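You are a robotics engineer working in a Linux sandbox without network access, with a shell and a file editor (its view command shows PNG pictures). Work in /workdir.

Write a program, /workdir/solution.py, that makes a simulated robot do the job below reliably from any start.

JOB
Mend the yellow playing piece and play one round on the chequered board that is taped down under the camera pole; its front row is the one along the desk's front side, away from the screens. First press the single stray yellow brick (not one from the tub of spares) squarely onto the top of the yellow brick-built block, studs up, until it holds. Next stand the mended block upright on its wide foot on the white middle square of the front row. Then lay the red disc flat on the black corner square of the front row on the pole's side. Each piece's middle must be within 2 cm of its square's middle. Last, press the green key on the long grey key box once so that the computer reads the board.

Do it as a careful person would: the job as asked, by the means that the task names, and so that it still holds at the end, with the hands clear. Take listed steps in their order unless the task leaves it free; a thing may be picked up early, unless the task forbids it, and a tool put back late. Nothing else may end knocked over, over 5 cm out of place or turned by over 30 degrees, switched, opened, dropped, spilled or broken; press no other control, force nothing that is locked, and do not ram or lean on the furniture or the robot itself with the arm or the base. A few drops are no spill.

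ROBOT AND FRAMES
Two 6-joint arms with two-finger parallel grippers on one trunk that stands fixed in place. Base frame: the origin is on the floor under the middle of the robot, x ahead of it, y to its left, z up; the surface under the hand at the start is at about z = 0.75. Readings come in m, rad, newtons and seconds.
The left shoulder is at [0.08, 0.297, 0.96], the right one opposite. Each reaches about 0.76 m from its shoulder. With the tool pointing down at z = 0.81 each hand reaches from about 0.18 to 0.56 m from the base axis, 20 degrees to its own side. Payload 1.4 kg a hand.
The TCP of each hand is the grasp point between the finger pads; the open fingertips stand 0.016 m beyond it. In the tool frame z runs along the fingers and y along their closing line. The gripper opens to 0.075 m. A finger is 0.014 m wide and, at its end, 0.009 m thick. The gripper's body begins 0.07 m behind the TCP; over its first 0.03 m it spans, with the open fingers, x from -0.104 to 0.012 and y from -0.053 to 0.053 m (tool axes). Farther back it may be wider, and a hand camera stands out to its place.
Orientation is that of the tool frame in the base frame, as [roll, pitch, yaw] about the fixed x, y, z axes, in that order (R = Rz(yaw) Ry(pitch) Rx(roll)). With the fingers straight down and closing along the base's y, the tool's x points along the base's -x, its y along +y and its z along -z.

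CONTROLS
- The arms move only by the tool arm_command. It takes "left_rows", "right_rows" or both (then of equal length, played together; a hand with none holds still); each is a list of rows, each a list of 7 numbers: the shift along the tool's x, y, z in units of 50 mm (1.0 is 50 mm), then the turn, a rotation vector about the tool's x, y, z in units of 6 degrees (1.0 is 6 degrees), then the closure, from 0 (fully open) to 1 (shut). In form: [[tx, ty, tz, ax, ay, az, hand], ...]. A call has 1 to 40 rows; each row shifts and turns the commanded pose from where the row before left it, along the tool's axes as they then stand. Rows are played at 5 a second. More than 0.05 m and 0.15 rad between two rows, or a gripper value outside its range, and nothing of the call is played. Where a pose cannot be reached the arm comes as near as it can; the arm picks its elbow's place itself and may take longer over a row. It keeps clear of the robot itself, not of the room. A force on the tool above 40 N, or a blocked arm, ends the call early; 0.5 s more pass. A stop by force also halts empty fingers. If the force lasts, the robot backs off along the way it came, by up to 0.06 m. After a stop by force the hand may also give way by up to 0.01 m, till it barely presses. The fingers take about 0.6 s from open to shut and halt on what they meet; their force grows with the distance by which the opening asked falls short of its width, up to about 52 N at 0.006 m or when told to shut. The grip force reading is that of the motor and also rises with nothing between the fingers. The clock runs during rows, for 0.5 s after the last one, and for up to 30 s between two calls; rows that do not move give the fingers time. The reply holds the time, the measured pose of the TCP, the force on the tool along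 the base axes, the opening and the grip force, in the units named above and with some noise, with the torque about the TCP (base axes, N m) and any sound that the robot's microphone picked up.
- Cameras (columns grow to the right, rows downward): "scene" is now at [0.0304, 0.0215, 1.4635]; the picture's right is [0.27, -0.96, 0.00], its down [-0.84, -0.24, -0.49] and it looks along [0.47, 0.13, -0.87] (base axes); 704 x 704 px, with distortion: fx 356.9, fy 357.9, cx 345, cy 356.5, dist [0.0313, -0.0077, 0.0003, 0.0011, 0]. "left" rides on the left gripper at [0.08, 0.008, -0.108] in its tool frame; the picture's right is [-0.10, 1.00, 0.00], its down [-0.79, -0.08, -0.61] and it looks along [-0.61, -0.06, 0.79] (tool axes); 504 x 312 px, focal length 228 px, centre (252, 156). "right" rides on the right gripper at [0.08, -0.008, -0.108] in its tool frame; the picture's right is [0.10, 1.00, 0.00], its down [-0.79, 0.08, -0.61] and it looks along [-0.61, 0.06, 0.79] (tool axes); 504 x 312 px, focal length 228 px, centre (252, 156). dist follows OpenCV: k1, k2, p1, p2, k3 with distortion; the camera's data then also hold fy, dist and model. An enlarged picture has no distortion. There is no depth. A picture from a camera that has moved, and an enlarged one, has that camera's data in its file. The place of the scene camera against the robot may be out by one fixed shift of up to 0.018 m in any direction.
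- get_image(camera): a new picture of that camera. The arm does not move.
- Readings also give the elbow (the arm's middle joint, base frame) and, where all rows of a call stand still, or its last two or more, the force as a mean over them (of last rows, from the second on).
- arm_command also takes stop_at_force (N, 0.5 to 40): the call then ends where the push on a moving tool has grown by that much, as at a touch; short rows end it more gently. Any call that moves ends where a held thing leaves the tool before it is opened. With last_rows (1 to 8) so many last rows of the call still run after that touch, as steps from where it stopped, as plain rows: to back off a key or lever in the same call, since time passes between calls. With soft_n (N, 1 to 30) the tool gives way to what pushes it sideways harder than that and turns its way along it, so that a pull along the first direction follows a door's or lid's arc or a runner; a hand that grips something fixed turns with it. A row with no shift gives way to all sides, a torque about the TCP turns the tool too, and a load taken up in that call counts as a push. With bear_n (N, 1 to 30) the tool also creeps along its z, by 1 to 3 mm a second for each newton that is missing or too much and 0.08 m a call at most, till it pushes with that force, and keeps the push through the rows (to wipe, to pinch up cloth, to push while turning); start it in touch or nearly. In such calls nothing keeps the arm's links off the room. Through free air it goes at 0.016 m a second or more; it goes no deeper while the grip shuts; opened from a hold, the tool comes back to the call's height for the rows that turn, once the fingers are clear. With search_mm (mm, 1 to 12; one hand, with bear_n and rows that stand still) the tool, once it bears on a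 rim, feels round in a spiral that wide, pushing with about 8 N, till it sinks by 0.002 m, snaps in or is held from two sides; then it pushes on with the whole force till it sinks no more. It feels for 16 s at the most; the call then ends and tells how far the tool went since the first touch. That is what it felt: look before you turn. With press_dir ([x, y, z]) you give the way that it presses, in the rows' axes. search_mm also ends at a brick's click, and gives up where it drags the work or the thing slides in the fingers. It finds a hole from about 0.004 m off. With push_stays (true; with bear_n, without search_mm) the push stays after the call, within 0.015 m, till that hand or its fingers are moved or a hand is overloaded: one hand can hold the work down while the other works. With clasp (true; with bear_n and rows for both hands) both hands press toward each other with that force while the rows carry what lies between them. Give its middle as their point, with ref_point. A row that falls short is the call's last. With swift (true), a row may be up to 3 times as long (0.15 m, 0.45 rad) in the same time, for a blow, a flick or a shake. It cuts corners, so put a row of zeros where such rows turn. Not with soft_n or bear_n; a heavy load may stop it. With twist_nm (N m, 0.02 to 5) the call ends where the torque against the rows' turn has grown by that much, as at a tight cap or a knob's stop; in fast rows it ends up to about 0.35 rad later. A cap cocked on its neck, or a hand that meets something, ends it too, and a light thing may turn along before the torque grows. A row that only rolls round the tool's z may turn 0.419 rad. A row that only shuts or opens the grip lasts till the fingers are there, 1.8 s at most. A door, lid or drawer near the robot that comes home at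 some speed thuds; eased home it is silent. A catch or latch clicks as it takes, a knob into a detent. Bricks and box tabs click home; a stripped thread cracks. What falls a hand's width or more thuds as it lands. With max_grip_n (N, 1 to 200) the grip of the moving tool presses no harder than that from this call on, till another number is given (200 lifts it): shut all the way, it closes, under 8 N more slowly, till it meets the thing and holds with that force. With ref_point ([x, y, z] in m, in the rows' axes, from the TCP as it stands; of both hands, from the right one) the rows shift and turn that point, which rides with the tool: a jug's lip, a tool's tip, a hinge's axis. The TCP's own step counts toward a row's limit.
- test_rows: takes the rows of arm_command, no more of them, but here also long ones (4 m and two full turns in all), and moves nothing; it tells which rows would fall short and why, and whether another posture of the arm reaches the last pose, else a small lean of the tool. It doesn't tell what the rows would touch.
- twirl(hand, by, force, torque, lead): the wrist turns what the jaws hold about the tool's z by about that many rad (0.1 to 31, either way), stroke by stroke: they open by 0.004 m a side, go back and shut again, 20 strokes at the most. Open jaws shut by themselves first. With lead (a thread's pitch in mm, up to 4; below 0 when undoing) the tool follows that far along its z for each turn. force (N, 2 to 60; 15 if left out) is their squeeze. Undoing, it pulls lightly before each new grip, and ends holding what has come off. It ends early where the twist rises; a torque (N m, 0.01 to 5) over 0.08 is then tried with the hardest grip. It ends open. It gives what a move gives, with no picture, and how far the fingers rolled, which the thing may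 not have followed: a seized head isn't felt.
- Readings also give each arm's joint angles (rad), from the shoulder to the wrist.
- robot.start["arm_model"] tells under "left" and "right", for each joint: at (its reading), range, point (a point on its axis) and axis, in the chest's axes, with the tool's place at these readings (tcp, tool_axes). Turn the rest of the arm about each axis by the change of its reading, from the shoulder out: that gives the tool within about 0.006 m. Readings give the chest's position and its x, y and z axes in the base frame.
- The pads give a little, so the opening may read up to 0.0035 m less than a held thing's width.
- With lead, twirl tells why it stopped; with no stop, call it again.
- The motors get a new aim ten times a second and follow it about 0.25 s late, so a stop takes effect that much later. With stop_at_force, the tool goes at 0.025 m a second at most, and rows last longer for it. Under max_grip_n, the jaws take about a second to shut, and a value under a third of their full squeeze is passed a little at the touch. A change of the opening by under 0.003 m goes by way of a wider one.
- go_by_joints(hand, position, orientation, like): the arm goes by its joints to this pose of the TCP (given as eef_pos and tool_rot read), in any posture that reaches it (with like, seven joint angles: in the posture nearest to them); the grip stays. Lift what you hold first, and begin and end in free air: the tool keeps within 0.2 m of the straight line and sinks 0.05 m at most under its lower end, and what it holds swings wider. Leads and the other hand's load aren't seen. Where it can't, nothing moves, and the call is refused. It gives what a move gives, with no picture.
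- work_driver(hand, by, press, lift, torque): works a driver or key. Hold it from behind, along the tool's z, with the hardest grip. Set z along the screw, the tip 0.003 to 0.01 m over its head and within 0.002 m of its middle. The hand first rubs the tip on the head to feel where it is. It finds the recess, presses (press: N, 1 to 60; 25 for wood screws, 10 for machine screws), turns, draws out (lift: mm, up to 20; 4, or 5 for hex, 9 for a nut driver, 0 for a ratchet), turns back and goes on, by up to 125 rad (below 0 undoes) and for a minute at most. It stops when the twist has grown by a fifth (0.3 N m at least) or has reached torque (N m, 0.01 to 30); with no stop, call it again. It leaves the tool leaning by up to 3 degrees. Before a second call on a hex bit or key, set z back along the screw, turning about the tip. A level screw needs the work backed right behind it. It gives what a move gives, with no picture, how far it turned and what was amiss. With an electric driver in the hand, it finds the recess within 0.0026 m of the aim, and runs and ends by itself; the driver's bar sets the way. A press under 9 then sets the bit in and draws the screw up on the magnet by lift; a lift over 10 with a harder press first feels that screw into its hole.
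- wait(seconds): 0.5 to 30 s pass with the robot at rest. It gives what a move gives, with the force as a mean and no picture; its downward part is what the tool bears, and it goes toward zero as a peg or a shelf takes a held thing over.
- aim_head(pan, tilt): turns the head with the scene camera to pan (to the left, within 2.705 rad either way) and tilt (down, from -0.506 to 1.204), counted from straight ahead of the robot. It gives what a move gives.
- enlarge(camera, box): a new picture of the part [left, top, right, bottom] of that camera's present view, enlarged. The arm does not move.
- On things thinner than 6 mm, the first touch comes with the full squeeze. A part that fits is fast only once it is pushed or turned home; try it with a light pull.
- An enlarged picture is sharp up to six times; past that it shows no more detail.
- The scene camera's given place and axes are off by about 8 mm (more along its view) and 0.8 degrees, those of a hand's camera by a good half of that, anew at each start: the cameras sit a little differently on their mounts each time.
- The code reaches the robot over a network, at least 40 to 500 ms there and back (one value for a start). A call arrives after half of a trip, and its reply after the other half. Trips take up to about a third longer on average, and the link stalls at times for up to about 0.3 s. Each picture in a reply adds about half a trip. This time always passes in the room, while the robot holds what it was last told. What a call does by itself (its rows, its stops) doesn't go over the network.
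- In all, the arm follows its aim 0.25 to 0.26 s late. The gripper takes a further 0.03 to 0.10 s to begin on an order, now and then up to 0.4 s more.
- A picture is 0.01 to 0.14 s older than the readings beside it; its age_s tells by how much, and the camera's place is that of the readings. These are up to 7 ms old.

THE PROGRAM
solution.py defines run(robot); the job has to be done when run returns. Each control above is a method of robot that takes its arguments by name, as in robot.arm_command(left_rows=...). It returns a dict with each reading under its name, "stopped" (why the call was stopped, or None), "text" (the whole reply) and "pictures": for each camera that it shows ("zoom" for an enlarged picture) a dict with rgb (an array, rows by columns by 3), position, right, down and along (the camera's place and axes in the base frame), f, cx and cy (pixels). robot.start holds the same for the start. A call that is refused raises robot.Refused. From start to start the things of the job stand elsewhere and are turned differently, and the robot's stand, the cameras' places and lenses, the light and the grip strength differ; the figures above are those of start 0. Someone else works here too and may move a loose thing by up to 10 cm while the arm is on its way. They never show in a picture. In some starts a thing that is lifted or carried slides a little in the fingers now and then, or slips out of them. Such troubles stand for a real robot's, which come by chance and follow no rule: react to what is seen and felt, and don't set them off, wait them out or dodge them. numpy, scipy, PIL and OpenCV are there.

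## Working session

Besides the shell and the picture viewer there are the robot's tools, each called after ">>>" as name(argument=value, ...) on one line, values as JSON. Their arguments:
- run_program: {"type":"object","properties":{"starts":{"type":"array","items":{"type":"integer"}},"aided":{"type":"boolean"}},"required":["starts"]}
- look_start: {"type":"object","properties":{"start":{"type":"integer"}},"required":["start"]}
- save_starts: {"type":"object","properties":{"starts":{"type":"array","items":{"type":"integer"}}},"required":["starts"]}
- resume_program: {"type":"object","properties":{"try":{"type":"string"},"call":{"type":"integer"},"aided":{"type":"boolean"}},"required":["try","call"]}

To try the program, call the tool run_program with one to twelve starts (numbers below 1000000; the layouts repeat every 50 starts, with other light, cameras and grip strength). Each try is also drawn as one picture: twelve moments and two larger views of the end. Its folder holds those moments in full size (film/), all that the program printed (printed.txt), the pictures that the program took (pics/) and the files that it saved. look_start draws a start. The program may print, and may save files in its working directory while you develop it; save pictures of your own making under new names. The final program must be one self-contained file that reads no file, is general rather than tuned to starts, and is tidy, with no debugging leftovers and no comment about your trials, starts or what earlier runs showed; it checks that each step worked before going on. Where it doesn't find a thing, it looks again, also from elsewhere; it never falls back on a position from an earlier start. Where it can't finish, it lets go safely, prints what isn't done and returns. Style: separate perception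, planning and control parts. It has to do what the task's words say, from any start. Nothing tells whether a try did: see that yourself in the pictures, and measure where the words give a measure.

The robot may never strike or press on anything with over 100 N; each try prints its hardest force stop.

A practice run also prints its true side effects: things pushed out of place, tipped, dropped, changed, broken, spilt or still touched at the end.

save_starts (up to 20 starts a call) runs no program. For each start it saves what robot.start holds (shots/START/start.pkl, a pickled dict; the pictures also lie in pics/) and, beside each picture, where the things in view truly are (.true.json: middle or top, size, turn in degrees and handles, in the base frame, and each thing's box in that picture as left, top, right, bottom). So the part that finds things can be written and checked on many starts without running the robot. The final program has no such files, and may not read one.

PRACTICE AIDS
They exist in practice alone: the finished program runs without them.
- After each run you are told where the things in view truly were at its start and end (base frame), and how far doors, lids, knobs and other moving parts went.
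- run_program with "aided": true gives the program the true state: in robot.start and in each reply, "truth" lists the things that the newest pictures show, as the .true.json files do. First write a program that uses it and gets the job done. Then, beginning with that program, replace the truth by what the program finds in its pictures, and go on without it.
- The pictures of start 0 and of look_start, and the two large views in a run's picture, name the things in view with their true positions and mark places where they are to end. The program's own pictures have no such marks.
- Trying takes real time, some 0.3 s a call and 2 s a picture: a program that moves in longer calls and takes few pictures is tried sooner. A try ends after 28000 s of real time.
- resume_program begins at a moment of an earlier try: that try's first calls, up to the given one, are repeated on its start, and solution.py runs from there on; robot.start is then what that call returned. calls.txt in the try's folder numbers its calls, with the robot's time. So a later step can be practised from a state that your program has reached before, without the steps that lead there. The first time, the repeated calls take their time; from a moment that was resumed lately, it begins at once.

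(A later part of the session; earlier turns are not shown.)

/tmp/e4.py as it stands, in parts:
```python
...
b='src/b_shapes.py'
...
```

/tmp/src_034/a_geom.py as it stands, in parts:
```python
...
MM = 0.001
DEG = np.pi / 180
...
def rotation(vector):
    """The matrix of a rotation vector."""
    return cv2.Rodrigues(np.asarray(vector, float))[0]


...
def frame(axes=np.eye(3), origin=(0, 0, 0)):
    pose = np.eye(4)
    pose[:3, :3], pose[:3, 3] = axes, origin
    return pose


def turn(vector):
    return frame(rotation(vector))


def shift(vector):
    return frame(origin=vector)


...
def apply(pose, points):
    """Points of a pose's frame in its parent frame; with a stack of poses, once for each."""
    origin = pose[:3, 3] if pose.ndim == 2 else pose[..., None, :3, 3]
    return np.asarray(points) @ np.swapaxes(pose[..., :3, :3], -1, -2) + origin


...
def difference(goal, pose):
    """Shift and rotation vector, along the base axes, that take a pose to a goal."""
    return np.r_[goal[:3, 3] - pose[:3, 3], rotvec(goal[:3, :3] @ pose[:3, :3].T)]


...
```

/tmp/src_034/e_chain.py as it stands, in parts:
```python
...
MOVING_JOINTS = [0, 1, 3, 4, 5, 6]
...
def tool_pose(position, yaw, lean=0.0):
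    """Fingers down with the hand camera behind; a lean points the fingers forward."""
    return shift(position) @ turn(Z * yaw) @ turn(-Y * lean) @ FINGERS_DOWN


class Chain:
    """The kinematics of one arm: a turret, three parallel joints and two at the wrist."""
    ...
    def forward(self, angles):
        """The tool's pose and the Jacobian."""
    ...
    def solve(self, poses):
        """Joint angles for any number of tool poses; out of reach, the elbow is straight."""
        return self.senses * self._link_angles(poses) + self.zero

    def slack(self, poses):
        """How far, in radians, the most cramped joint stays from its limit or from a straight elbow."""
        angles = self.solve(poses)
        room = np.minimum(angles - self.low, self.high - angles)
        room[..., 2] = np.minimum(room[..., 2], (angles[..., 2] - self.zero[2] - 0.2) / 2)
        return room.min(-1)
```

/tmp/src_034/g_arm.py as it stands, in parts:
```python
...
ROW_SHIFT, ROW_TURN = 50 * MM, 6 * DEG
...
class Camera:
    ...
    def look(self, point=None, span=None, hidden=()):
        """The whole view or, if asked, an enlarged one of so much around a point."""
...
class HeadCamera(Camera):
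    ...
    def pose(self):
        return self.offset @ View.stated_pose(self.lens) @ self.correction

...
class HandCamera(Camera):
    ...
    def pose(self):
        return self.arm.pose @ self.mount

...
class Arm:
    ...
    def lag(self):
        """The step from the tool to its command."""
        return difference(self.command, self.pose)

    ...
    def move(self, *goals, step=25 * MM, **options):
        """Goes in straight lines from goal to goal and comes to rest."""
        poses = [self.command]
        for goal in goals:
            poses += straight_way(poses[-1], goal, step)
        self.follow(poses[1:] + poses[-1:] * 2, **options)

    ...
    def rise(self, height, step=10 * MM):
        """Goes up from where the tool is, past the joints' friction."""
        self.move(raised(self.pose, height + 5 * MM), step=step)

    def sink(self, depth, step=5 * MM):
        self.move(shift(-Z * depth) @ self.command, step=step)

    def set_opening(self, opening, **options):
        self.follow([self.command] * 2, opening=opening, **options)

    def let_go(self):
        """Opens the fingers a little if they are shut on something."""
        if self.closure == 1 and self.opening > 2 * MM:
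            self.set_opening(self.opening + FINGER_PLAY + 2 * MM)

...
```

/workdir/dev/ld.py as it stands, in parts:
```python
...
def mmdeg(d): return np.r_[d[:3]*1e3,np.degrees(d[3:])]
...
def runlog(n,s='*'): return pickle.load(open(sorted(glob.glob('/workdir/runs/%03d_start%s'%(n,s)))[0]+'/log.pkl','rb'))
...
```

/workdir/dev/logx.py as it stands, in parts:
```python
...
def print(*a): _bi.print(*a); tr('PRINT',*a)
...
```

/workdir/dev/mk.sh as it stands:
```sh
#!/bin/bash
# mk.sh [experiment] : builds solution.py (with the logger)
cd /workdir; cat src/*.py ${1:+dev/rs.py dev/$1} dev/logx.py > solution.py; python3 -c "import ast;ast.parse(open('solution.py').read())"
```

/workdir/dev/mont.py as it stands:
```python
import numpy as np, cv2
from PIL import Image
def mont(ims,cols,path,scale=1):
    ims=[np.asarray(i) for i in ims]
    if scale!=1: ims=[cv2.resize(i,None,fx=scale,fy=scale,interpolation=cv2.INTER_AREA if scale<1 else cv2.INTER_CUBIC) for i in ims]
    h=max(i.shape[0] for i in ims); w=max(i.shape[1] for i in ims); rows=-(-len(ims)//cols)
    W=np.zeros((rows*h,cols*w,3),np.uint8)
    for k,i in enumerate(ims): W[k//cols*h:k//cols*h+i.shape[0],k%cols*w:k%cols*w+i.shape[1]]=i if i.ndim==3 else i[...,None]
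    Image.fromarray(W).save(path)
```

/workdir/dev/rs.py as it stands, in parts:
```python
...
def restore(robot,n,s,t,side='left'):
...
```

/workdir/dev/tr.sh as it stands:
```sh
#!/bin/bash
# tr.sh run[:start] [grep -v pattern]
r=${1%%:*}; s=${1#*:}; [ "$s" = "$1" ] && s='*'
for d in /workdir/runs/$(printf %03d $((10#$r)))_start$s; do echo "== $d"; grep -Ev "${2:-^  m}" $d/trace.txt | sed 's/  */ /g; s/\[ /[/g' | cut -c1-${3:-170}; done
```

```bash
cd /workdir; dev/tr.sh 35:17 zzz 220 | sed -n 20,90p
```

```text
 p10 find_pieces DISC NONE []
 p11 find_pieces e78 o0.94 up1.0 DISC 0.89 [355.4 -124.6 759.5 -0. -0. -0. ]
explain_fits block [242.3 121.3 750. 0. 0. 166.4]; brick [326.1 175.1 750. -0. 0. 90.1]; disc [359.7 -126.2 750. -0. 0. -0. ]
plan_transfer brick left m1.15 w16 hold [-0. -9.9 -180. ] goal [242.3 121.3 778.8 0. 0. 166.4]
 m23 l travel<sight t44 [327.4 172.7 829.3] F1.3 op29.4 
 m24 l travel<sight t45 [327.4 172.7 829.3] F1.5 op29.4 
 p13 sight_piece e90 o0.92 up1.0 BRICK 0.71 [320.5 176.6 751.1 -1. -1.3 88. ]
 m27 l straddle<grip t48 [318.4 176.4 823.7] F-1.8 op29.4 
 m28 l run_in<straddle t50 [322.3 173.6 795.1] F1.8 op29.4 
 m29 l run_in<straddle t53 [320. 175.8 785. ] F1.5 op29.4 
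 p14 track_piece e94 o0.89 up1.0 BRICK 0.73 [320.6 176.5 751.9 1.1 -0.3 88.3]
 m31 l sink<straddle t55 [320.5 175.2 773.7] F1.5 op29.4 
 p15 track_piece e100 o0.92 up1.0 BRICK 0.74 [320.5 175.7 750.5 -0.4 -0.3 88.3]
 m33 l sink<straddle t57 [320.3 174.9 771.4] F2.2 op29.4 
 m34 l set_opening<grip t59 [321.1 174.9 771.3] F2.9 op14.5 
 m35 l rise<pick_up t61 [318.6 177. 806.6] F-2.5 op14.5 
 p16 gauge_hold edges BRICK 0.71 [318.5 178.1 785.4 0.4 -0.9 87.6]
gauge_hold [2.5 -0.4 -21.1 0. -9.1 -180. ]
PRINT INJECT tipbr55
 m37 l carry_over<approach t65 [322.1 175.1 815.9] F4.6 op14.5 
 m38 l set_opening<carry_over t66 [323.5 175. 817.5] F4.1 op35.2 
 m39 l rise<carry_over t67 [323.5 175. 817.5] F4.9 op35.2 (row 1: joint 4 at its end (1 is at the shoulder); short by 0.009 m and 0.0 rad)
PRINT Setback: the left arm cannot go there
 m40 l rise<give_up t69 [321. 178.6 818.6] F-0.2 op35.2 (row 2: joint 4 at its end (1 is at the shoulder); short by 0.009 m and 0.0 rad)
PRINT Setback: the left arm cannot go there
 m41 l rise<give_up t70 [318.4 181.6 822.8] F-2.2 op35.4 (row 2: joint 4 at its end (1 is at the shoulder); short by 0.009 m and 0.0 rad)
PRINT Setback: the left arm cannot go there
 m42 l rise<give_up t71 [317.7 183. 830.4] F-1.9 op35.4 (row 2: joint 4 at its end (1 is at the shoulder); short by 0.009 m and 0.0 rad)
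PRINT Setback: the left arm cannot go there
 m43 l rise<give_up t72 [316.9 184.4 837.9] F-0.5 op35.4 (row 2: joint 4 at its end (1 is at the shoulder); short by 0.009 m and 0.0 rad)
PRINT Setback: the left arm cannot go there
 m44 l rise<give_up t74 [316.1 185.5 843.7] F-1.8 op35.4 (row 2: joint 4 at its end (1 is at the shoulder); short by 0.01 m and 0.0 rad)
PRINT Setback: the left arm cannot go there
 m45 l rise<give_up t75 [315.2 187.6 850.8] F-0.3 op35.4 (row 2: joint 4 at its end (1 is at the shoulder); short by 0.01 m and 0.0 rad)
PRINT Setback: the left arm cannot go there
 m46 l rise<give_up t76 [314.7 189. 858.6] F-1.5 op35.4 (row 2: joint 4 at its end (1 is at the shoulder); short by 0.01 m and 0.0 rad)
PRINT Setback: the left arm cannot go there
 m47 l rise<give_up t78 [314.5 190.5 865.2] F-2.0 op35.4 (row 2: joint 4 at its end (1 is at the shoulder); short by 0.01 m and 0.0 rad)
PRINT Setback: the left arm cannot go there
 m48 l rise<give_up t79 [313.6 192.6 872.4] F-1.5 op35.4 (row 2: joint 4 at its end (1 is at the shoulder); short by 0.01 m and 0.0 rad)
PRINT Setback: the left arm cannot go there
 m49 l rise<give_up t80 [313.3 193. 876.1] F-2.6 op35.4 (row 1: joint 4 at its end (1 is at the shoulder); short by 0.005 m and 0.0 rad)
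PRINT Setback: the left arm cannot go there
 m50 l rise<give_up t81 [313. 194.9 879.4] F-1.5 op35.4 (row 1: joint 4 at its end (1 is at the shoulder); short by 0.005 m and 0.0 rad)
PRINT Setback: the left arm cannot go there
 m51 l rise<give_up t82 [312.3 196. 882.7] F-1.5 op35.4 (row 1: joint 4 at its end (1 is at the shoulder); short by 0.005 m and 0.0 rad)
PRINT Setback: the left arm cannot go there
 m52 l rise<give_up t83 [312.2 196.2 885.6] F-1.9 op35.4 (row 1: joint 4 at its end (1 is at the shoulder); short by 0.005 m and 0.0 rad)
PRINT Setback: the left arm cannot go there
 m53 l rise<give_up t84 [311.9 197.5 888.1] F-2.2 op35.4 (row 1: joint 4 at its end (1 is at the shoulder); short by 0.005 m and 0.0 rad)
PRINT Setback: the left arm cannot go there
 m54 l rise<give_up t85 [311.4 198.5 891.9] F-3.9 op35.4 (row 1: joint 4 at its end (1 is at the shoulder); short by 0.006 m and 0.0 rad)
PRINT Setback: the left arm cannot go there
 m55 l rise<give_up t86 [311.6 199.4 894.1] F-1.6 op35.4 (row 1: joint 4 at its end (1 is at the shoulder); short by 0.005 m and 0.0 rad)
PRINT Setback: the left arm cannot go there
 m56 l rise<give_up t88 [312. 200.4 898.3] F-1.4 op35.4 (row 1: joint 4 at its end (1 is at the shoulder); short by 0.005 m and 0.0 rad)
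PRINT Setback: the left arm cannot go there
 m57 l rise<give_up t88 [311.5 201.3 899.9] F-2.1 op35.4 (row 1: joint 4 at its end (1 is at the shoulder); short by 0.005 m and 0.0 rad)
PRINT Setback: the left arm cannot go there
 m58 l rise<give_up t90 [311.2 202.5 903.3] F-1.9 op35.4 (row 1: joint 4 at its end (1 is at the shoulder); short by 0.006 m and 0.0 rad)
PRINT Setback: the left arm cannot go there
 m59 l rise<give_up t91 [310.6 203.5 905.9] F-1.4 op35.4 (row 1: joint 4 at its end (1 is at the shoulder); short by 0.006 m and 0.0 rad)
PRINT Setback: the left arm cannot go there
 m60 l rise<give_up t92 [311.3 203.4 907.4] F-1.8 op35.4 (row 1: joint 4 at its end (1 is at the shoulder); short by 0.006 m and 0.0 rad)
PRINT Setback: the left arm cannot go there
 m61 l rise<give_up t93 [310.7 204.2 909.3] F-1.4 op35.4 (row 1: joint 4 at its end (1 is at the shoulder); short by 0.006 m and 0.0 rad)
PRINT Setback: the left arm cannot go there
 m62 l rise<give_up t94 [310.1 205.9 912. ] F-1.0 op35.4 (row 1: joint 4 at its end (1 is at the shoulder); short by 0.006 m and 0.0 rad)
PRINT Setback: the left arm cannot go there
 m63 l rise<give_up t95 [310.5 207.1 914.9] F-1.9 op35.4 (row 1: joint 4 at its end (1 is at the shoulder); short by 0.006 m and 0.0 rad)
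PRINT Setback: the left arm cannot go there
```

```bash
cd /workdir; cat dev/rs.py; ls dev; sed -n 95,110p runs/035_start23/calls.txt | cut -c1-200
```

```text
# resume helper: restore(robot, run, start, time) -> link, arm, log pics
def restore(robot,n,s,t,side='left'):
    import pickle,glob,types
    D=pickle.load(open(glob.glob('/workdir/runs/%03d_start%s'%(n,s))[0]+'/log.pkl','rb'))
    class R:
        start=D['start']
        def __getattr__(self,k): return getattr(robot,k)
    link=Link(R()); arm=Arm(link,side)
    for l in D['log']:
        if l['kind']=='move' and l['r']['time']<=t+0.01 and side+'_rows' in l['args']:
            for row in l['args'][side+'_rows']:
                arm.command=arm.command@frame(rotation(np.array(row[3:6])*ROW_TURN),np.array(row[:3])*ROW_SHIFT); arm.closure=row[6]
    link.act('wait',seconds=0.5)
    return link,arm,[l for l in D['log'] if l['kind']=='pic']
__pycache__
an1.py
an2.py
an3.py
e1.py
e2.py
exp.py
fing.py
fing2.py
fing3.py
finger.pkl
fit.py
fit2.py
kin.py
lay.py
ld.py
lib.py
logx.py
m1.png
m2.png
mk.sh
mkf.py
mont.py
pl.py
reg.py
rp.py
rs.py
seat.py
seat.sh
sub.py
summ.py
t1.py
t10.py
t11.py
t12.py
t13.py
t14.py
t15.py
t16.py
t17.py
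t18.py
t19.py
t2.py
t20.py
t21.py
t22.py
t23.py
t24.py
t25.py
t26.py
t27.py
t28.py
t29.py
t3.py
t4.py
t5.py
t6.py
t7.py
t8.py
t9.py
tr.sh
v.py
w.py
x0.py
x1.py
x2.py
x20.py
x21.py
x22.py
x3.py
x4.py
x5.py
x6.py
xf.py
xf_gen.py
95 142.2 s enlarge
96 144.2 s arm_command
97 144.3 s enlarge
98 146.3 s arm_command
99 148.3 s arm_command
100 148.4 s enlarge
101 149.4 s enlarge
102 152.2 s arm_command
103 153.8 s arm_command
104 155.0 s arm_command
105 156.3 s arm_command
106 158.7 s arm_command
107 163.6 s arm_command
108 164.7 s aim_head
109 164.8 s get_image
110 164.9 s get_image
```

```bash
cd /workdir; cat > dev/x30.py <<'E'
def run(robot):
    link,arm,P=restore(robot,35,23,152.2)
    base=arm.command
    def probe(grip,tilt):
        arm.set_opening(0,max_grip_n=grip)
        print('grip',grip,'tilt',tilt,'op %.1f gf %.1f'%(arm.opening*1e3,link.readings['left_gripper_force']))
        top=base@turn(np.array(tilt)*DEG)
        arm.move(shift(Z*8*MM)@top,top,step=5*MM); f0=arm.force; z0=arm.lag[2]; out=[]
        for d in (4,2,2,2):
            arm.sink(d*MM,step=3*MM); out.append('z%.1f ex%.1f F%.1f op%.1f %s'%(arm.pose[2,3]*1e3,(z0-arm.lag[2])*1e3,arm.force-f0,arm.opening*1e3,link.readings.get('heard','')))
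        print('   ',' | '.join(out))
        arm.camera.look(apply(arm.pose,Z*25*MM),0.07)
        arm.move(base,step=5*MM)
    for tilt in ([0,0,0],[0,4,0],[0,-4,0],[4,0,0],[-4,0,0],[0,0,0]): probe(5,tilt)
    for tilt in ([0,0,0],[0,3,0],[0,-3,0],[0,5,0],[0,-5,0]): probe(20,tilt)
    for tilt in ([0,0,0],[0,3,0],[0,-3,0],[0,5,0],[0,-5,0]): probe(200,tilt)
    arm.let_go(); arm.rise(60*MM)
E
dev/mk.sh x30.py
```

```text
(no output)
```

>>> resume_program(try="035_start23", call=102)

```text
start 23: the program ran to its end; ended at 317 s after 131 calls; force stops 0; side effects: none; picture: runs/036_start23/film.png
truly, at the start (base frame, m): middle brick middle [0.333, 0.13, 0.774], turned -110.0 degrees; block middle [0.326, 0.133, 0.755], turned -110.0 degrees; front centre square top [0.629, 0.113, 0.753], turned -90.0 degrees; disc middle [0.345, -0.139, 0.753], turned 92.0 degrees; front right square top [0.629, 0.055, 0.753], turned -90.0 degrees; read key middle [0.649, -0.194, 0.782], slid to -0.0 (shut 0.0, open 0.002); lower brick middle [0.333, 0.13, 0.764], turned -110.0 degrees; foot brick middle [0.341, 0.127, 0.755], turned -110.0 degrees; top brick middle [0.42, 0.18, 0.755], turned -90.0 degrees; hint key middle [0.649, -0.228, 0.781], slid to -0.0 (shut 0.0, open 0.002); new key middle [0.649, -0.262, 0.781], slid to -0.0 (shut 0.0, open 0.002); key box middle [0.645, -0.27, 0.765], turned -90.0 degrees; save key middle [0.649, -0.296, 0.781], slid to -0.0 (shut 0.0, open 0.002); white wire middle [0.65, 0.45, 0.754]; level dial middle [0.647, -0.34, 0.788], turned to 0.0 degrees (shut 0.0, open 70.0)
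truly, at the end (base frame, m): middle brick middle [0.322, 0.138, 0.775], turned -105.0 degrees; block middle [0.313, 0.141, 0.755], turned -105.0 degrees; front centre square top [0.629, 0.113, 0.753], turned -90.0 degrees; disc middle [0.345, -0.139, 0.753], turned 92.0 degrees; front right square top [0.629, 0.055, 0.753], turned -90.0 degrees; read key middle [0.649, -0.194, 0.782], slid to -0.0 (shut 0.0, open 0.002); top brick middle [0.323, 0.138, 0.785], turned -105.0 degrees; lower brick middle [0.321, 0.138, 0.765], turned -105.0 degrees; level dial middle [0.647, -0.34, 0.788], turned to 0.0 degrees (shut 0.0, open 70.0); save key middle [0.649, -0.296, 0.781], slid to -0.0 (shut 0.0, open 0.002)
truly, parts that move: read key slides from 0 (shut) to 2 (open) mm: -0 at the start, -0 to -0 on the way, -0 at the end; hint key slides from 0 (shut) to 2 (open) mm: -0 at the start, -0 to -0 on the way, -0 at the end; new key slides from 0 (shut) to 2 (open) mm: -0 at the start, -0 to -0 on the way, -0 at the end; save key slides from 0 (shut) to 2 (open) mm: -0 at the start, -0 to -0 on the way, -0 at the end; level dial turns from 0 (shut) to 70 (open) degrees: 0 at the start, 0 to 0 on the way, 0 at the end
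grip 5 tilt [0, 0, 0] op 31.4 gf 7.1
t162 sink<probe pop 
    z801.0 ex2.7 F1.8 op31.4  | z800.5 ex4.2 F3.2 op31.4 pop | z799.7 ex5.4 F4.1 op31.4  | z799.4 ex7.1 F5.9 op31.4 
grip 5 tilt [0, 4, 0] op 31.4 gf 7.0
    z800.7 ex2.4 F1.8 op31.4  | z800.2 ex3.9 F3.0 op31.4  | z799.5 ex5.2 F3.9 op31.4  | z799.0 ex6.7 F4.6 op31.4 
grip 5 tilt [0, -4, 0] op 31.4 gf 6.4
    z801.0 ex2.5 F1.6 op31.4  | z800.6 ex4.1 F2.8 op31.4  | z800.4 ex5.9 F4.6 op31.4  | z800.0 ex7.5 F5.3 op31.4 
grip 5 tilt [4, 0, 0] op 31.4 gf 6.9
    z801.0 ex3.1 F2.6 op31.4  | z800.7 ex4.8 F3.2 op31.4  | z800.3 ex6.4 F4.8 op31.4  | z799.9 ex8.0 F5.7 op31.4 
grip 5 tilt [-4, 0, 0] op 31.4 gf 7.2
    z800.7 ex1.6 F2.2 op31.4  | z800.2 ex3.1 F3.1 op31.4  | z800.1 ex5.0 F3.4 op31.4  | z799.7 ex6.6 F4.9 op31.4 
grip 5 tilt [0, 0, 0] op 31.4 gf 6.9
    z800.3 ex1.6 F1.4 op31.4  | z799.9 ex3.2 F2.8 op31.4  | z799.6 ex4.9 F4.7 op31.4  | z799.2 ex6.5 F5.0 op31.4 
grip 20 tilt [0, 0, 0] op 30.8 gf 17.3
    z800.8 ex1.9 F1.9 op30.8  | z800.1 ex3.2 F2.5 op30.8  | z799.4 ex4.5 F5.0 op30.8  | z798.9 ex6.0 F5.4 op30.8 
grip 20 tilt [0, 3, 0] op 30.8 gf 17.0
    z800.1 ex1.9 F1.8 op30.8  | z799.8 ex3.6 F2.2 op30.8  | z799.4 ex5.2 F3.2 op30.8  | z799.0 ex6.8 F4.9 op30.8 
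grip 20 tilt [0, -3, 0] op 30.8 gf 17.0
    z800.2 ex2.8 F2.1 op30.8  | z799.8 ex4.4 F3.0 op30.8  | z799.7 ex6.3 F4.2 op30.8  | z799.3 ex7.9 F5.9 op30.8 
grip 20 tilt [0, 5, 0] op 30.8 gf 17.6
    z799.9 ex1.5 F1.3 op30.8  | z799.6 ex3.2 F2.0 op30.8  | z799.2 ex4.8 F3.6 op30.8  | z798.9 ex6.5 F4.3 op30.8 
grip 20 tilt [0, -5, 0] op 30.8 gf 17.2
    z800.7 ex3.8 F1.6 op30.8  | z800.3 ex5.4 F3.9 op30.8  | z799.7 ex6.8 F5.2 op30.8  | z799.6 ex8.7 F5.7 op30.8 
grip 200 tilt [0, 0, 0] op 30.4 gf 54.9
    z800.7 ex2.2 F1.3 op30.4  | z799.9 ex3.4 F2.5 op30.4  | z799.5 ex5.0 F3.8 op30.4  | z798.9 ex6.4 F4.8 op30.4 
grip 200 tilt [0, 3, 0] op 30.4 gf 54.8
    z800.2 ex3.0 F1.7 op30.4  | z799.5 ex4.3 F3.1 op30.4  | z799.2 ex6.0 F4.3 op30.4  | z798.7 ex7.5 F5.7 op30.4 
grip 200 tilt [0, -3, 0] op 30.4 gf 54.8
    z800.0 ex2.0 F1.2 op30.4  | z799.6 ex3.6 F2.8 op30.4  | z799.6 ex5.6 F3.9 op30.4  | z799.0 ex7.0 F5.3 op30.4 
grip 200 tilt [0, 5, 0] op 30.4 gf 54.8
    z800.0 ex1.9 F1.6 op30.4  | z799.6 ex3.5 F2.4 op30.4  | z799.3 ex5.2 F4.1 op30.4  | z799.0 ex6.9 F4.8 op30.4 
grip 200 tilt [0, -5, 0] op 30.4 gf 55.0
    z800.8 ex2.5 F1.6 op30.4  | z800.5 ex4.2 F3.0 op30.4  | z800.2 ex5.9 F3.6 op30.4  | z799.5 ex7.2 F5.5 op30.4
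```

```bash
cd /workdir; python3 dev/w.py 35:23 41-44 4 1.0 n; cp dev/m1.png dev/m2.png; python3 dev/w.py 36:23 0,1,5,15 4 1.0 n; python3 -c "
import cv2,numpy as np
a=cv2.imread('dev/m2.png');b=cv2.imread('dev/m1.png');cv2.imwrite('dev/m1.png',np.vstack([a[:312],b[:312]]))"; ls runs/036_start23/film
```

```text
00_0s.png
01_16s.png
02_37s.png
03_65s.png
04_84s.png
05_105s.png
06_131s.png
07_157s.png
08_186s.png
09_232s.png
10_274s.png
11_317s.png
```

View /workdir/dev/m1.png

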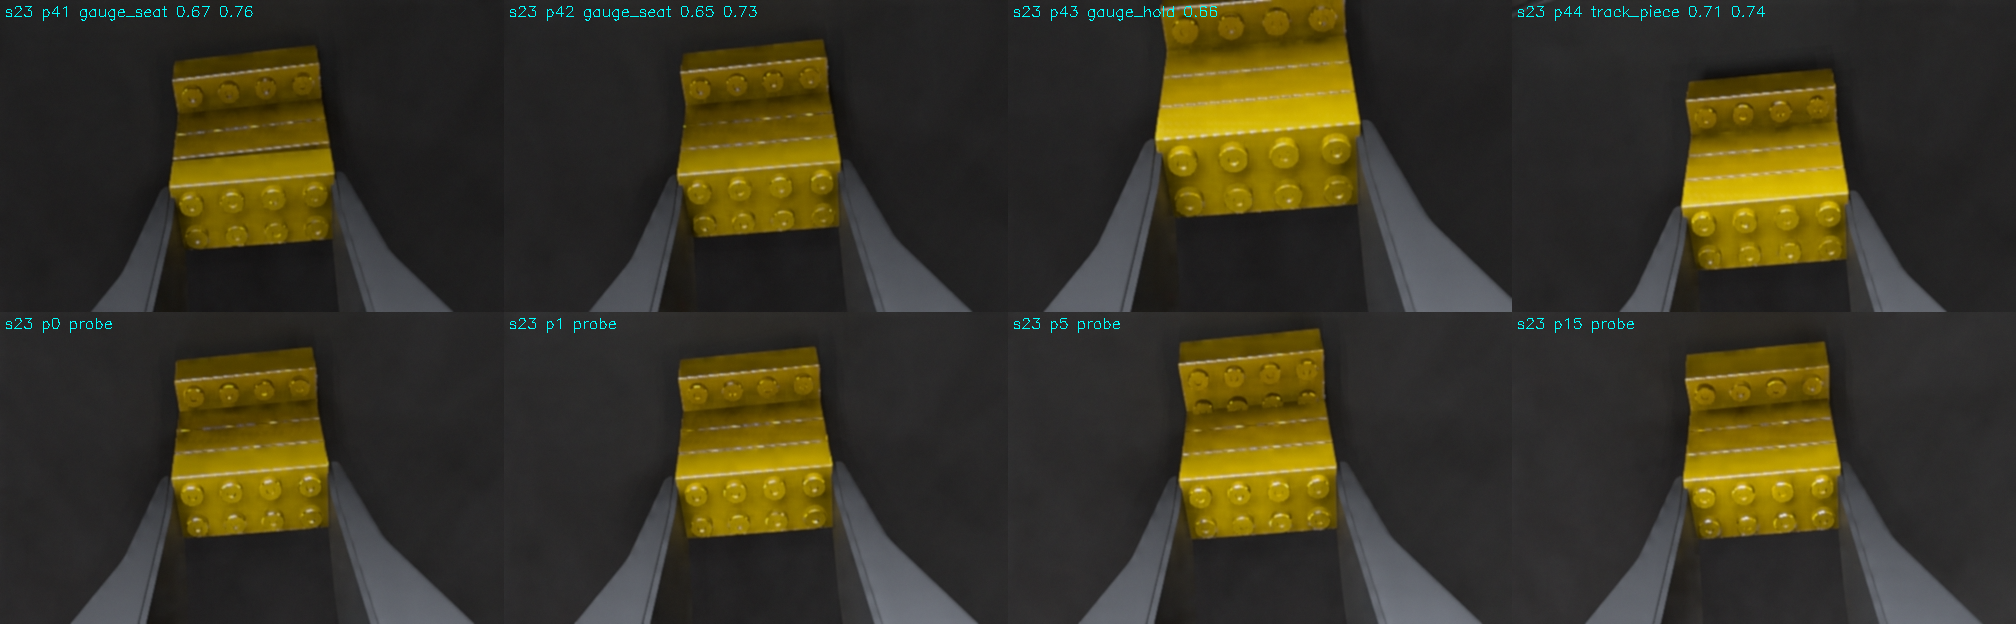

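```bash
cd /workdir; cat > dev/t30.py <<'E'
# touch-down sequences: excess lag and force per step
exec(open('/workdir/dev/ld.py').read())
import re
for run in sys.argv[1:]:
  for d in sorted(glob.glob('/workdir/runs/%03d_start*'%int(run))):
    D=pickle.load(open(d+'/log.pkl','rb')); tags={}
    for line in open(d+'/trace.txt'):
        m=re.match(r'  m(\d+) (\w) (\S+) t(\d+)',line)
        if m: tags.setdefault((m[2],int(m[4])),[]).append(m[3])
    M=[l for l in D['log'] if l['kind']=='move' and l['control']=='arm_command']
    lines=[re.match(r'  m(\d+) (\w) (\S+) t(\d+)',x) for x in open(d+'/trace.txt')]; lines=[x for x in lines if x]
    assert len(lines)==len(M),(len(lines),len(M))
    P=lambda r,s:frame(Rotation.from_euler('xyz',r[s+'_tool_rot']).as_matrix(),r[s+'_eef_pos'])
    cmd={s:P(D['start'],s) for s in('left','right')}; seq=[]; prev=None
    for l,x in zip(M,lines):
        s='left' if 'left_rows' in l['args'] else 'right'; r=l['r']
        for row in l['args'][s+'_rows']: cmd[s]=cmd[s]@frame(rotation(np.array(row[3:6])*ROW_TURN),np.array(row[:3])*ROW_SHIFT)
        if r['stopped'] or 'out of reach' in r['text']: cmd[s]=P(r,s)
        now=(cmd[s][2,3]*1e3,P(r,s)[2,3]*1e3,r.get(s+'_mean force',r[s+'_wrist_force'])[2],r[s+'_opening']*1e3,P(r,s)[:2,3]*1e3)
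        if 'touch_down' in x[3]: seq=(seq or [prev])+[now]
        elif seq:
            a=seq[0]; print(d.split('runs/')[1],s[0],'op%.0f x%.0f'%(a[3],a[4][0]),' | '.join('d%.1f ex%.1f F%.1f'%(a[0]-b[0],(a[0]-b[0])-(a[1]-b[1]),b[2]-a[2]) for b in seq[1:-1])); seq=[]
        prev=now
E
python3 dev/t30.py 34 33
```

```text
034_start53 l op15 x268 d5.3 ex1.6 F2.0 | d7.3 ex3.4 F3.3
034_start53 l op15 x532 d5.2 ex2.2 F0.7 | d7.2 ex2.6 F1.1 | d9.2 ex2.5 F1.2 | d11.2 ex4.3 F1.7
034_start53 l op48 x530 d5.6 ex1.0 F1.2 | d7.6 ex3.0 F1.1
034_start59 l op14 x272 d5.1 ex0.4 F0.1 | d7.1 ex2.1 F0.5 | d9.1 ex3.9 F1.9
034_start59 l op15 x527 d5.3 ex1.4 F0.4 | d7.3 ex1.7 F-0.0 | d9.3 ex2.6 F0.7 | d11.3 ex4.3 F1.6
034_start59 r op48 x528 d4.8 ex0.6 F0.5 | d6.8 ex2.5 F1.2 | d8.8 ex4.3 F1.9
034_start62 l op14 x334 d4.1 ex2.1 F0.8 | d6.1 ex1.6 F1.1 | d8.1 ex3.4 F2.1
034_start62 l op15 x478 d6.3 ex0.5 F0.2 | d8.3 ex0.4 F0.2 | d10.3 ex1.0 F0.7 | d12.3 ex2.9 F1.5
034_start62 r op48 x477 d11.6 ex-0.4 F-0.2 | d13.6 ex1.1 F0.6
034_start64 l op14 x372 d4.0 ex0.7 F-0.5 | d6.0 ex2.2 F0.9 | d8.0 ex4.0 F2.1
034_start64 l op31 x529 d7.9 ex0.3 F0.1 | d9.9 ex1.2 F0.1 | d11.9 ex3.0 F0.5
034_start64 l op48 x531 d10.1 ex1.6 F1.3
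034_start66 l op31 x258 d5.8 ex0.7 F0.3 | d7.8 ex2.1 F0.5 | d9.8 ex3.8 F1.5
034_start66 l op16 x527 d6.6 ex0.7 F-0.4 | d8.6 ex0.8 F0.3 | d10.6 ex2.8 F0.7
034_start66 l op48 x528 d5.4 ex-0.1 F0.9 | d7.4 ex1.7 F1.1 | d9.4 ex3.6 F1.9
034_start69 l op14 x230 d5.2 ex3.0 F1.1
034_start69 l op16 x527 d8.0 ex-0.7 F0.2 | d10.0 ex0.1 F0.8 | d12.0 ex2.0 F1.3
034_start69 l op48 x306 d5.8 ex0.9 F0.6 | d7.8 ex-0.6 F0.4 | d9.8 ex-0.4 F0.8 | d11.8 ex-0.4 F0.9 | d13.8 ex0.1 F0.9 | d15.8 ex-0.3 F0.4 | d17.8 ex-0.5 F0.8 | d19.8 ex-0.1 F0.7 | d21.8 ex1.2 F1.5 | d23.8 ex3.2 F2.7
034_start69 r op48 x527 d11.1 ex-0.7 F0.3 | d13.1 ex0.9 F0.2
034_start70 l op14 x332 d7.3 ex0.2 F-0.0 | d9.3 ex2.1 F1.0
034_start70 l op31 x482 d6.8 ex2.1 F0.5 | d8.8 ex1.9 F0.7 | d10.8 ex2.8 F1.2
034_start70 r op48 x476 d4.1 ex2.1 F-0.3 | d6.1 ex3.9 F0.5
034_start71 l op30 x327 d5.7 ex2.0 F0.9 | d7.7 ex3.8 F1.8
034_start71 l op15 x581 d7.5 ex-0.7 F0.5 | d9.5 ex1.1 F0.7 | d11.5 ex3.2 F1.2
034_start71 l op48 x578 d4.6 ex0.7 F1.3 | d6.6 ex2.4 F1.4 | d8.6 ex5.0 F1.4
034_start72 l op30 x230 d6.3 ex0.2 F0.8 | d8.3 ex1.8 F1.9 | d10.3 ex3.6 F3.0
034_start72 l op32 x526 d4.5 ex1.0 F0.4 | d6.5 ex1.8 F0.4 | d8.5 ex2.4 F1.0 | d10.5 ex4.1 F1.8
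034_start72 l op48 x528 d5.9 ex0.4 F0.3 | d7.9 ex2.1 F0.9 | d9.9 ex3.8 F1.3
034_start73 l op14 x324 d5.7 ex0.7 F1.8 | d7.7 ex2.3 F3.1 | d9.7 ex4.1 F3.6
034_start73 l op16 x626 d11.1 ex3.4 F0.1
034_start73 l op48 x625 d8.9 ex-0.2 F0.9 | d10.9 ex2.0 F0.2
034_start75 l op14 x285 d5.5 ex0.7 F0.3 | d7.5 ex2.2 F2.2 | d9.5 ex3.9 F2.5
034_start75 l op32 x576 d6.1 ex-0.7 F-0.1 | d8.1 ex0.7 F0.3 | d10.1 ex2.4 F0.7
034_start75 l op48 x573 d2.2 ex2.2 F0.6 | d4.2 ex4.1 F0.6 | d6.2 ex5.2 F1.2
034_start77 l op30 x233 d6.6 ex-0.2 F1.7 | d8.6 ex1.5 F3.1 | d10.6 ex3.2 F4.8
034_start77 l op15 x478 d3.2 ex1.5 F0.4 | d5.2 ex1.8 F0.4 | d7.2 ex2.3 F1.3 | d9.2 ex4.0 F1.7
034_start77 l op48 x476 d5.0 ex0.7 F0.2 | d7.0 ex1.8 F1.3 | d9.0 ex3.6 F2.0
033_start52 l op31 x315 d6.9 ex-1.0 F0.7 | d8.9 ex-2.1 F0.8 | d10.9 ex-1.5 F0.4 | d12.9 ex-1.9 F-0.2 | d14.9 ex-1.9 F0.4 | d16.9 ex-0.9 F0.2 | d18.9 ex-1.6 F0.9 | d20.9 ex-1.2 F0.5 | d22.9 ex-0.6 F1.7 | d24.9 ex1.2 F2.7 | d26.9 ex3.3 F2.6
033_start52 l op30 x313 d7.3 ex1.7 F0.6 | d9.3 ex3.5 F1.2
033_start52 l op15 x519 d3.4 ex1.6 F0.7 | d5.4 ex1.8 F0.4 | d7.4 ex3.7 F1.3
033_start52 r op48 x522 d5.6 ex0.6 F0.3 | d7.6 ex1.7 F0.6 | d9.6 ex3.4 F1.3
033_start54 l op14 x325 d5.8 ex1.6 F0.6 | d7.8 ex2.0 F1.2 | d9.8 ex3.9 F2.2
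033_start54 l op16 x574 d4.4 ex0.3 F0.6 | d6.4 ex1.1 F1.4 | d8.4 ex3.3 F1.2
033_start54 l op48 x578 d2.7 ex1.8 F0.6 | d4.7 ex3.6 F1.2 | d6.7 ex5.5 F1.9
033_start55 l op14 x439 d5.6 ex1.8 F0.8 | d7.6 ex1.8 F1.1 | d9.6 ex3.3 F1.5
033_start55 l op31 x579 d8.9 ex5.4 F1.1
033_start55 r op48 x575 d4.2 ex0.0 F0.7 | d6.2 ex2.0 F0.3 | d8.2 ex3.7 F1.3
033_start56 l op14 x363 d6.9 ex0.5 F1.3 | d8.9 ex2.5 F1.4
033_start56 l op31 x574 d6.1 ex-0.1 F-0.1 | d8.1 ex0.4 F0.4 | d10.1 ex2.3 F1.1 | d12.1 ex4.4 F1.3
033_start56 r op48 x577 d8.2 ex0.2 F-0.2 | d10.2 ex1.6 F1.1
033_start57 l op14 x265 d6.5 ex1.2 F2.3 | d8.5 ex3.1 F3.4
033_start57 l op15 x479 d3.8 ex0.6 F1.3 | d5.8 ex0.5 F1.1 | d7.8 ex2.0 F1.8 | d9.8 ex3.8 F2.5
033_start57 r op48 x326 d9.6 ex-1.0 F-0.0 | d11.6 ex-1.8 F-0.2 | d13.6 ex-1.6 F0.2 | d15.6 ex-1.1 F0.1 | d17.6 ex0.2 F-0.3 | d19.6 ex-1.7 F-0.0 | d21.6 ex0.1 F-0.2 | d23.6 ex1.1 F1.0
033_start57 l op48 x473 d9.3 ex-0.8 F0.2 | d11.3 ex1.0 F1.5
033_start58 l op14 x398 d5.1 ex1.9 F1.1 | d7.1 ex3.1 F1.5
033_start58 l op31 x525 d5.7 ex0.2 F-0.2 | d7.7 ex1.3 F0.3 | d9.7 ex3.1 F0.6
033_start58 l op48 x528 d5.7 ex0.8 F0.0 | d7.7 ex2.5 F1.1 | d9.7 ex4.6 F0.3
033_start60 l op31 x249 d5.3 ex3.9 F2.5
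033_start60 l op16 x523 d6.3 ex-0.1 F0.1 | d8.3 ex1.0 F0.7 | d10.3 ex2.6 F1.2
033_start60 r op48 x518 d5.1 ex-0.2 F-0.1 | d7.1 ex1.3 F0.4 | d9.1 ex3.2 F0.8
033_start63 l op14 x224 d6.3 ex1.1 F1.9 | d8.3 ex2.9 F2.5
033_start63 r op16 x527 d7.5 ex0.4 F-0.5 | d9.5 ex0.9 F-0.3 | d11.5 ex2.8 F0.5
033_start63 r op48 x309 d3.3 ex0.3 F0.4 | d5.3 ex0.9 F1.0 | d7.3 ex1.0 F0.5 | d9.3 ex1.4 F0.6 | d11.3 ex1.6 F0.9 | d13.3 ex1.5 F1.5 | d15.3 ex2.0 F0.9 | d17.3 ex0.7 F0.8 | d19.3 ex1.7 F0.7 | d21.3 ex2.8 F2.2 | d23.3 ex4.7 F2.5
033_start63 l op48 x529 d7.5 ex1.6 F0.7 | d9.5 ex3.5 F1.4
033_start65 l op14 x373 d5.9 ex0.1 F0.8 | d7.9 ex1.9 F1.6 | d9.9 ex3.8 F2.4
033_start65 l op16 x525 d4.7 ex0.5 F0.2 | d6.7 ex1.3 F0.6 | d8.7 ex3.3 F1.0
033_start67 l op14 x236 d5.2 ex1.6 F0.6 | d7.2 ex1.2 F0.6 | d9.2 ex1.4 F1.3 | d11.2 ex3.0 F2.9
033_start67 l op31 x527 d7.0 ex-0.3 F0.5 | d9.0 ex0.8 F0.6 | d11.0 ex2.0 F1.6 | d13.0 ex3.7 F2.1
033_start67 r op48 x520 d6.7 ex0.3 F-0.2 | d8.7 ex0.7 F0.0 | d10.7 ex2.6 F0.5
033_start68 l op30 x291 d5.8 ex0.9 F-0.2 | d7.8 ex2.1 F1.0 | d9.8 ex4.0 F1.2
033_start68 l op15 x580 d11.7 ex0.4 F0.7
033_start68 r op48 x577 d1.5 ex1.3 F0.5 | d3.5 ex2.9 F1.7 | d5.5 ex5.2 F1.1
033_start69 l op15 x230 d4.2 ex1.4 F0.7 | d6.2 ex3.3 F1.2
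033_start69 l op16 x523 d4.3 ex1.4 F0.7 | d6.3 ex2.4 F1.3 | d8.3 ex3.7 F1.4
033_start69 r op48 x322 d2.2 ex1.8 F-0.3 | d4.2 ex1.9 F-1.0 | d6.2 ex2.4 F-0.7 | d8.2 ex3.5 F-0.3 | d10.2 ex1.6 F-0.1 | d12.2 ex3.4 F-0.2 | d14.2 ex4.2 F-0.2
033_start69 r op48 x525 d8.6 ex-0.2 F0.0 | d10.6 ex0.9 F-0.1 | d12.6 ex3.0 F0.2
```

```bash
cd /workdir; cat > dev/t31.py <<'E'
exec(open('/workdir/dev/ld.py').read())
np.set_printoptions(precision=3)
D=runlog(35,17); ch=Chain(D['start'],'left'); print(ch.low,ch.high,ch.zero)
M=[l for l in D['log'] if l['kind']=='move' and 'out of reach' in l['r']['text']]
for l in M[:3]+M[12:14]+M[-2:]:
    r=l['r']; T=frame(Rotation.from_euler('xyz',r['left_tool_rot']).as_matrix(),r['left_eef_pos'])
    print(np.array(r['left_joint angles'])[MOVING_JOINTS],ch.solve(T),mmdeg(difference(ch.forward(ch.solve(T))[0],T)),'%.3f'%ch.slack(T[None])[0])
for x,y,yaw,lean in [(0.3,0.1,0,0),(0.55,0.1,1,0.5),(0.22,0.2,-1.5,0.2)]:
    T=tool_pose([x,y,0.8],yaw,lean); print(mmdeg(difference(ch.forward(ch.solve(T))[0],T)))
E
python3 dev/t31.py; cat dev/sub.py
```

```text
[-2.583 -1.536  0.035 -1.536  0.035 -2.059] [3.019 2.059 3.054 1.536 3.107 2.059] [ 0.     1.571  0.24   1.33   1.571 -0.   ]
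[ 0.859  1.155  1.398  1.539  2.253 -0.382] [ 0.859  1.154  1.4    1.538  2.254 -0.382] [ 0.01  -0.015 -0.026 -0.    -0.003 -0.003] -0.002
[ 0.857  1.152  1.417  1.541  2.253 -0.384] [ 0.857  1.149  1.42   1.538  2.254 -0.385] [ 0.01  -0.014 -0.026 -0.    -0.003 -0.003] -0.002
[ 0.857  1.133  1.443  1.539  2.253 -0.384] [ 0.857  1.132  1.444  1.539  2.253 -0.384] [ 0.01  -0.014 -0.026 -0.    -0.003 -0.003] -0.003
[ 0.852  0.867  1.63   1.532  2.269 -0.438] [ 0.852  0.866  1.631  1.532  2.269 -0.438] [ 0.012 -0.016 -0.027 -0.001 -0.003 -0.003] 0.004
[ 0.852  0.853  1.635  1.532  2.271 -0.44 ] [ 0.852  0.853  1.637  1.532  2.271 -0.44 ] [ 0.013 -0.016 -0.027 -0.001 -0.003 -0.003] 0.003
[ 0.841  0.703  1.724  1.532  2.292 -0.49 ] [ 0.842  0.703  1.724  1.531  2.293 -0.491] [ 0.014 -0.018 -0.028 -0.001 -0.003 -0.003] 0.005
[ 0.841  0.691  1.73   1.532  2.292 -0.494] [ 0.842  0.691  1.729  1.532  2.292 -0.494] [ 0.014 -0.018 -0.028 -0.001 -0.003 -0.003] 0.004
[-0.006  0.006 -0.    -0.    -0.    -0.   ]
[-0.038 -0.014 -0.012 -0.001 -0.002 -0.001]
[ 0.02  -0.031  0.009  0.     0.     0.   ]
def sub(f,a,b):
    f='/workdir/'+f; s=open(f).read(); assert s.count(a)==1,(f,a[:60],s.count(a)); open(f,'w').write(s.replace(a,b))
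def between(f,a,b,new):
    f='/workdir/'+f; s=open(f).read(); assert s.count(a)==1,(f,a,s.count(a)); i=s.index(a); j=s.index(b,i+1) if b else len(s); open(f,'w').write(s[:i]+new+s[j:])
```

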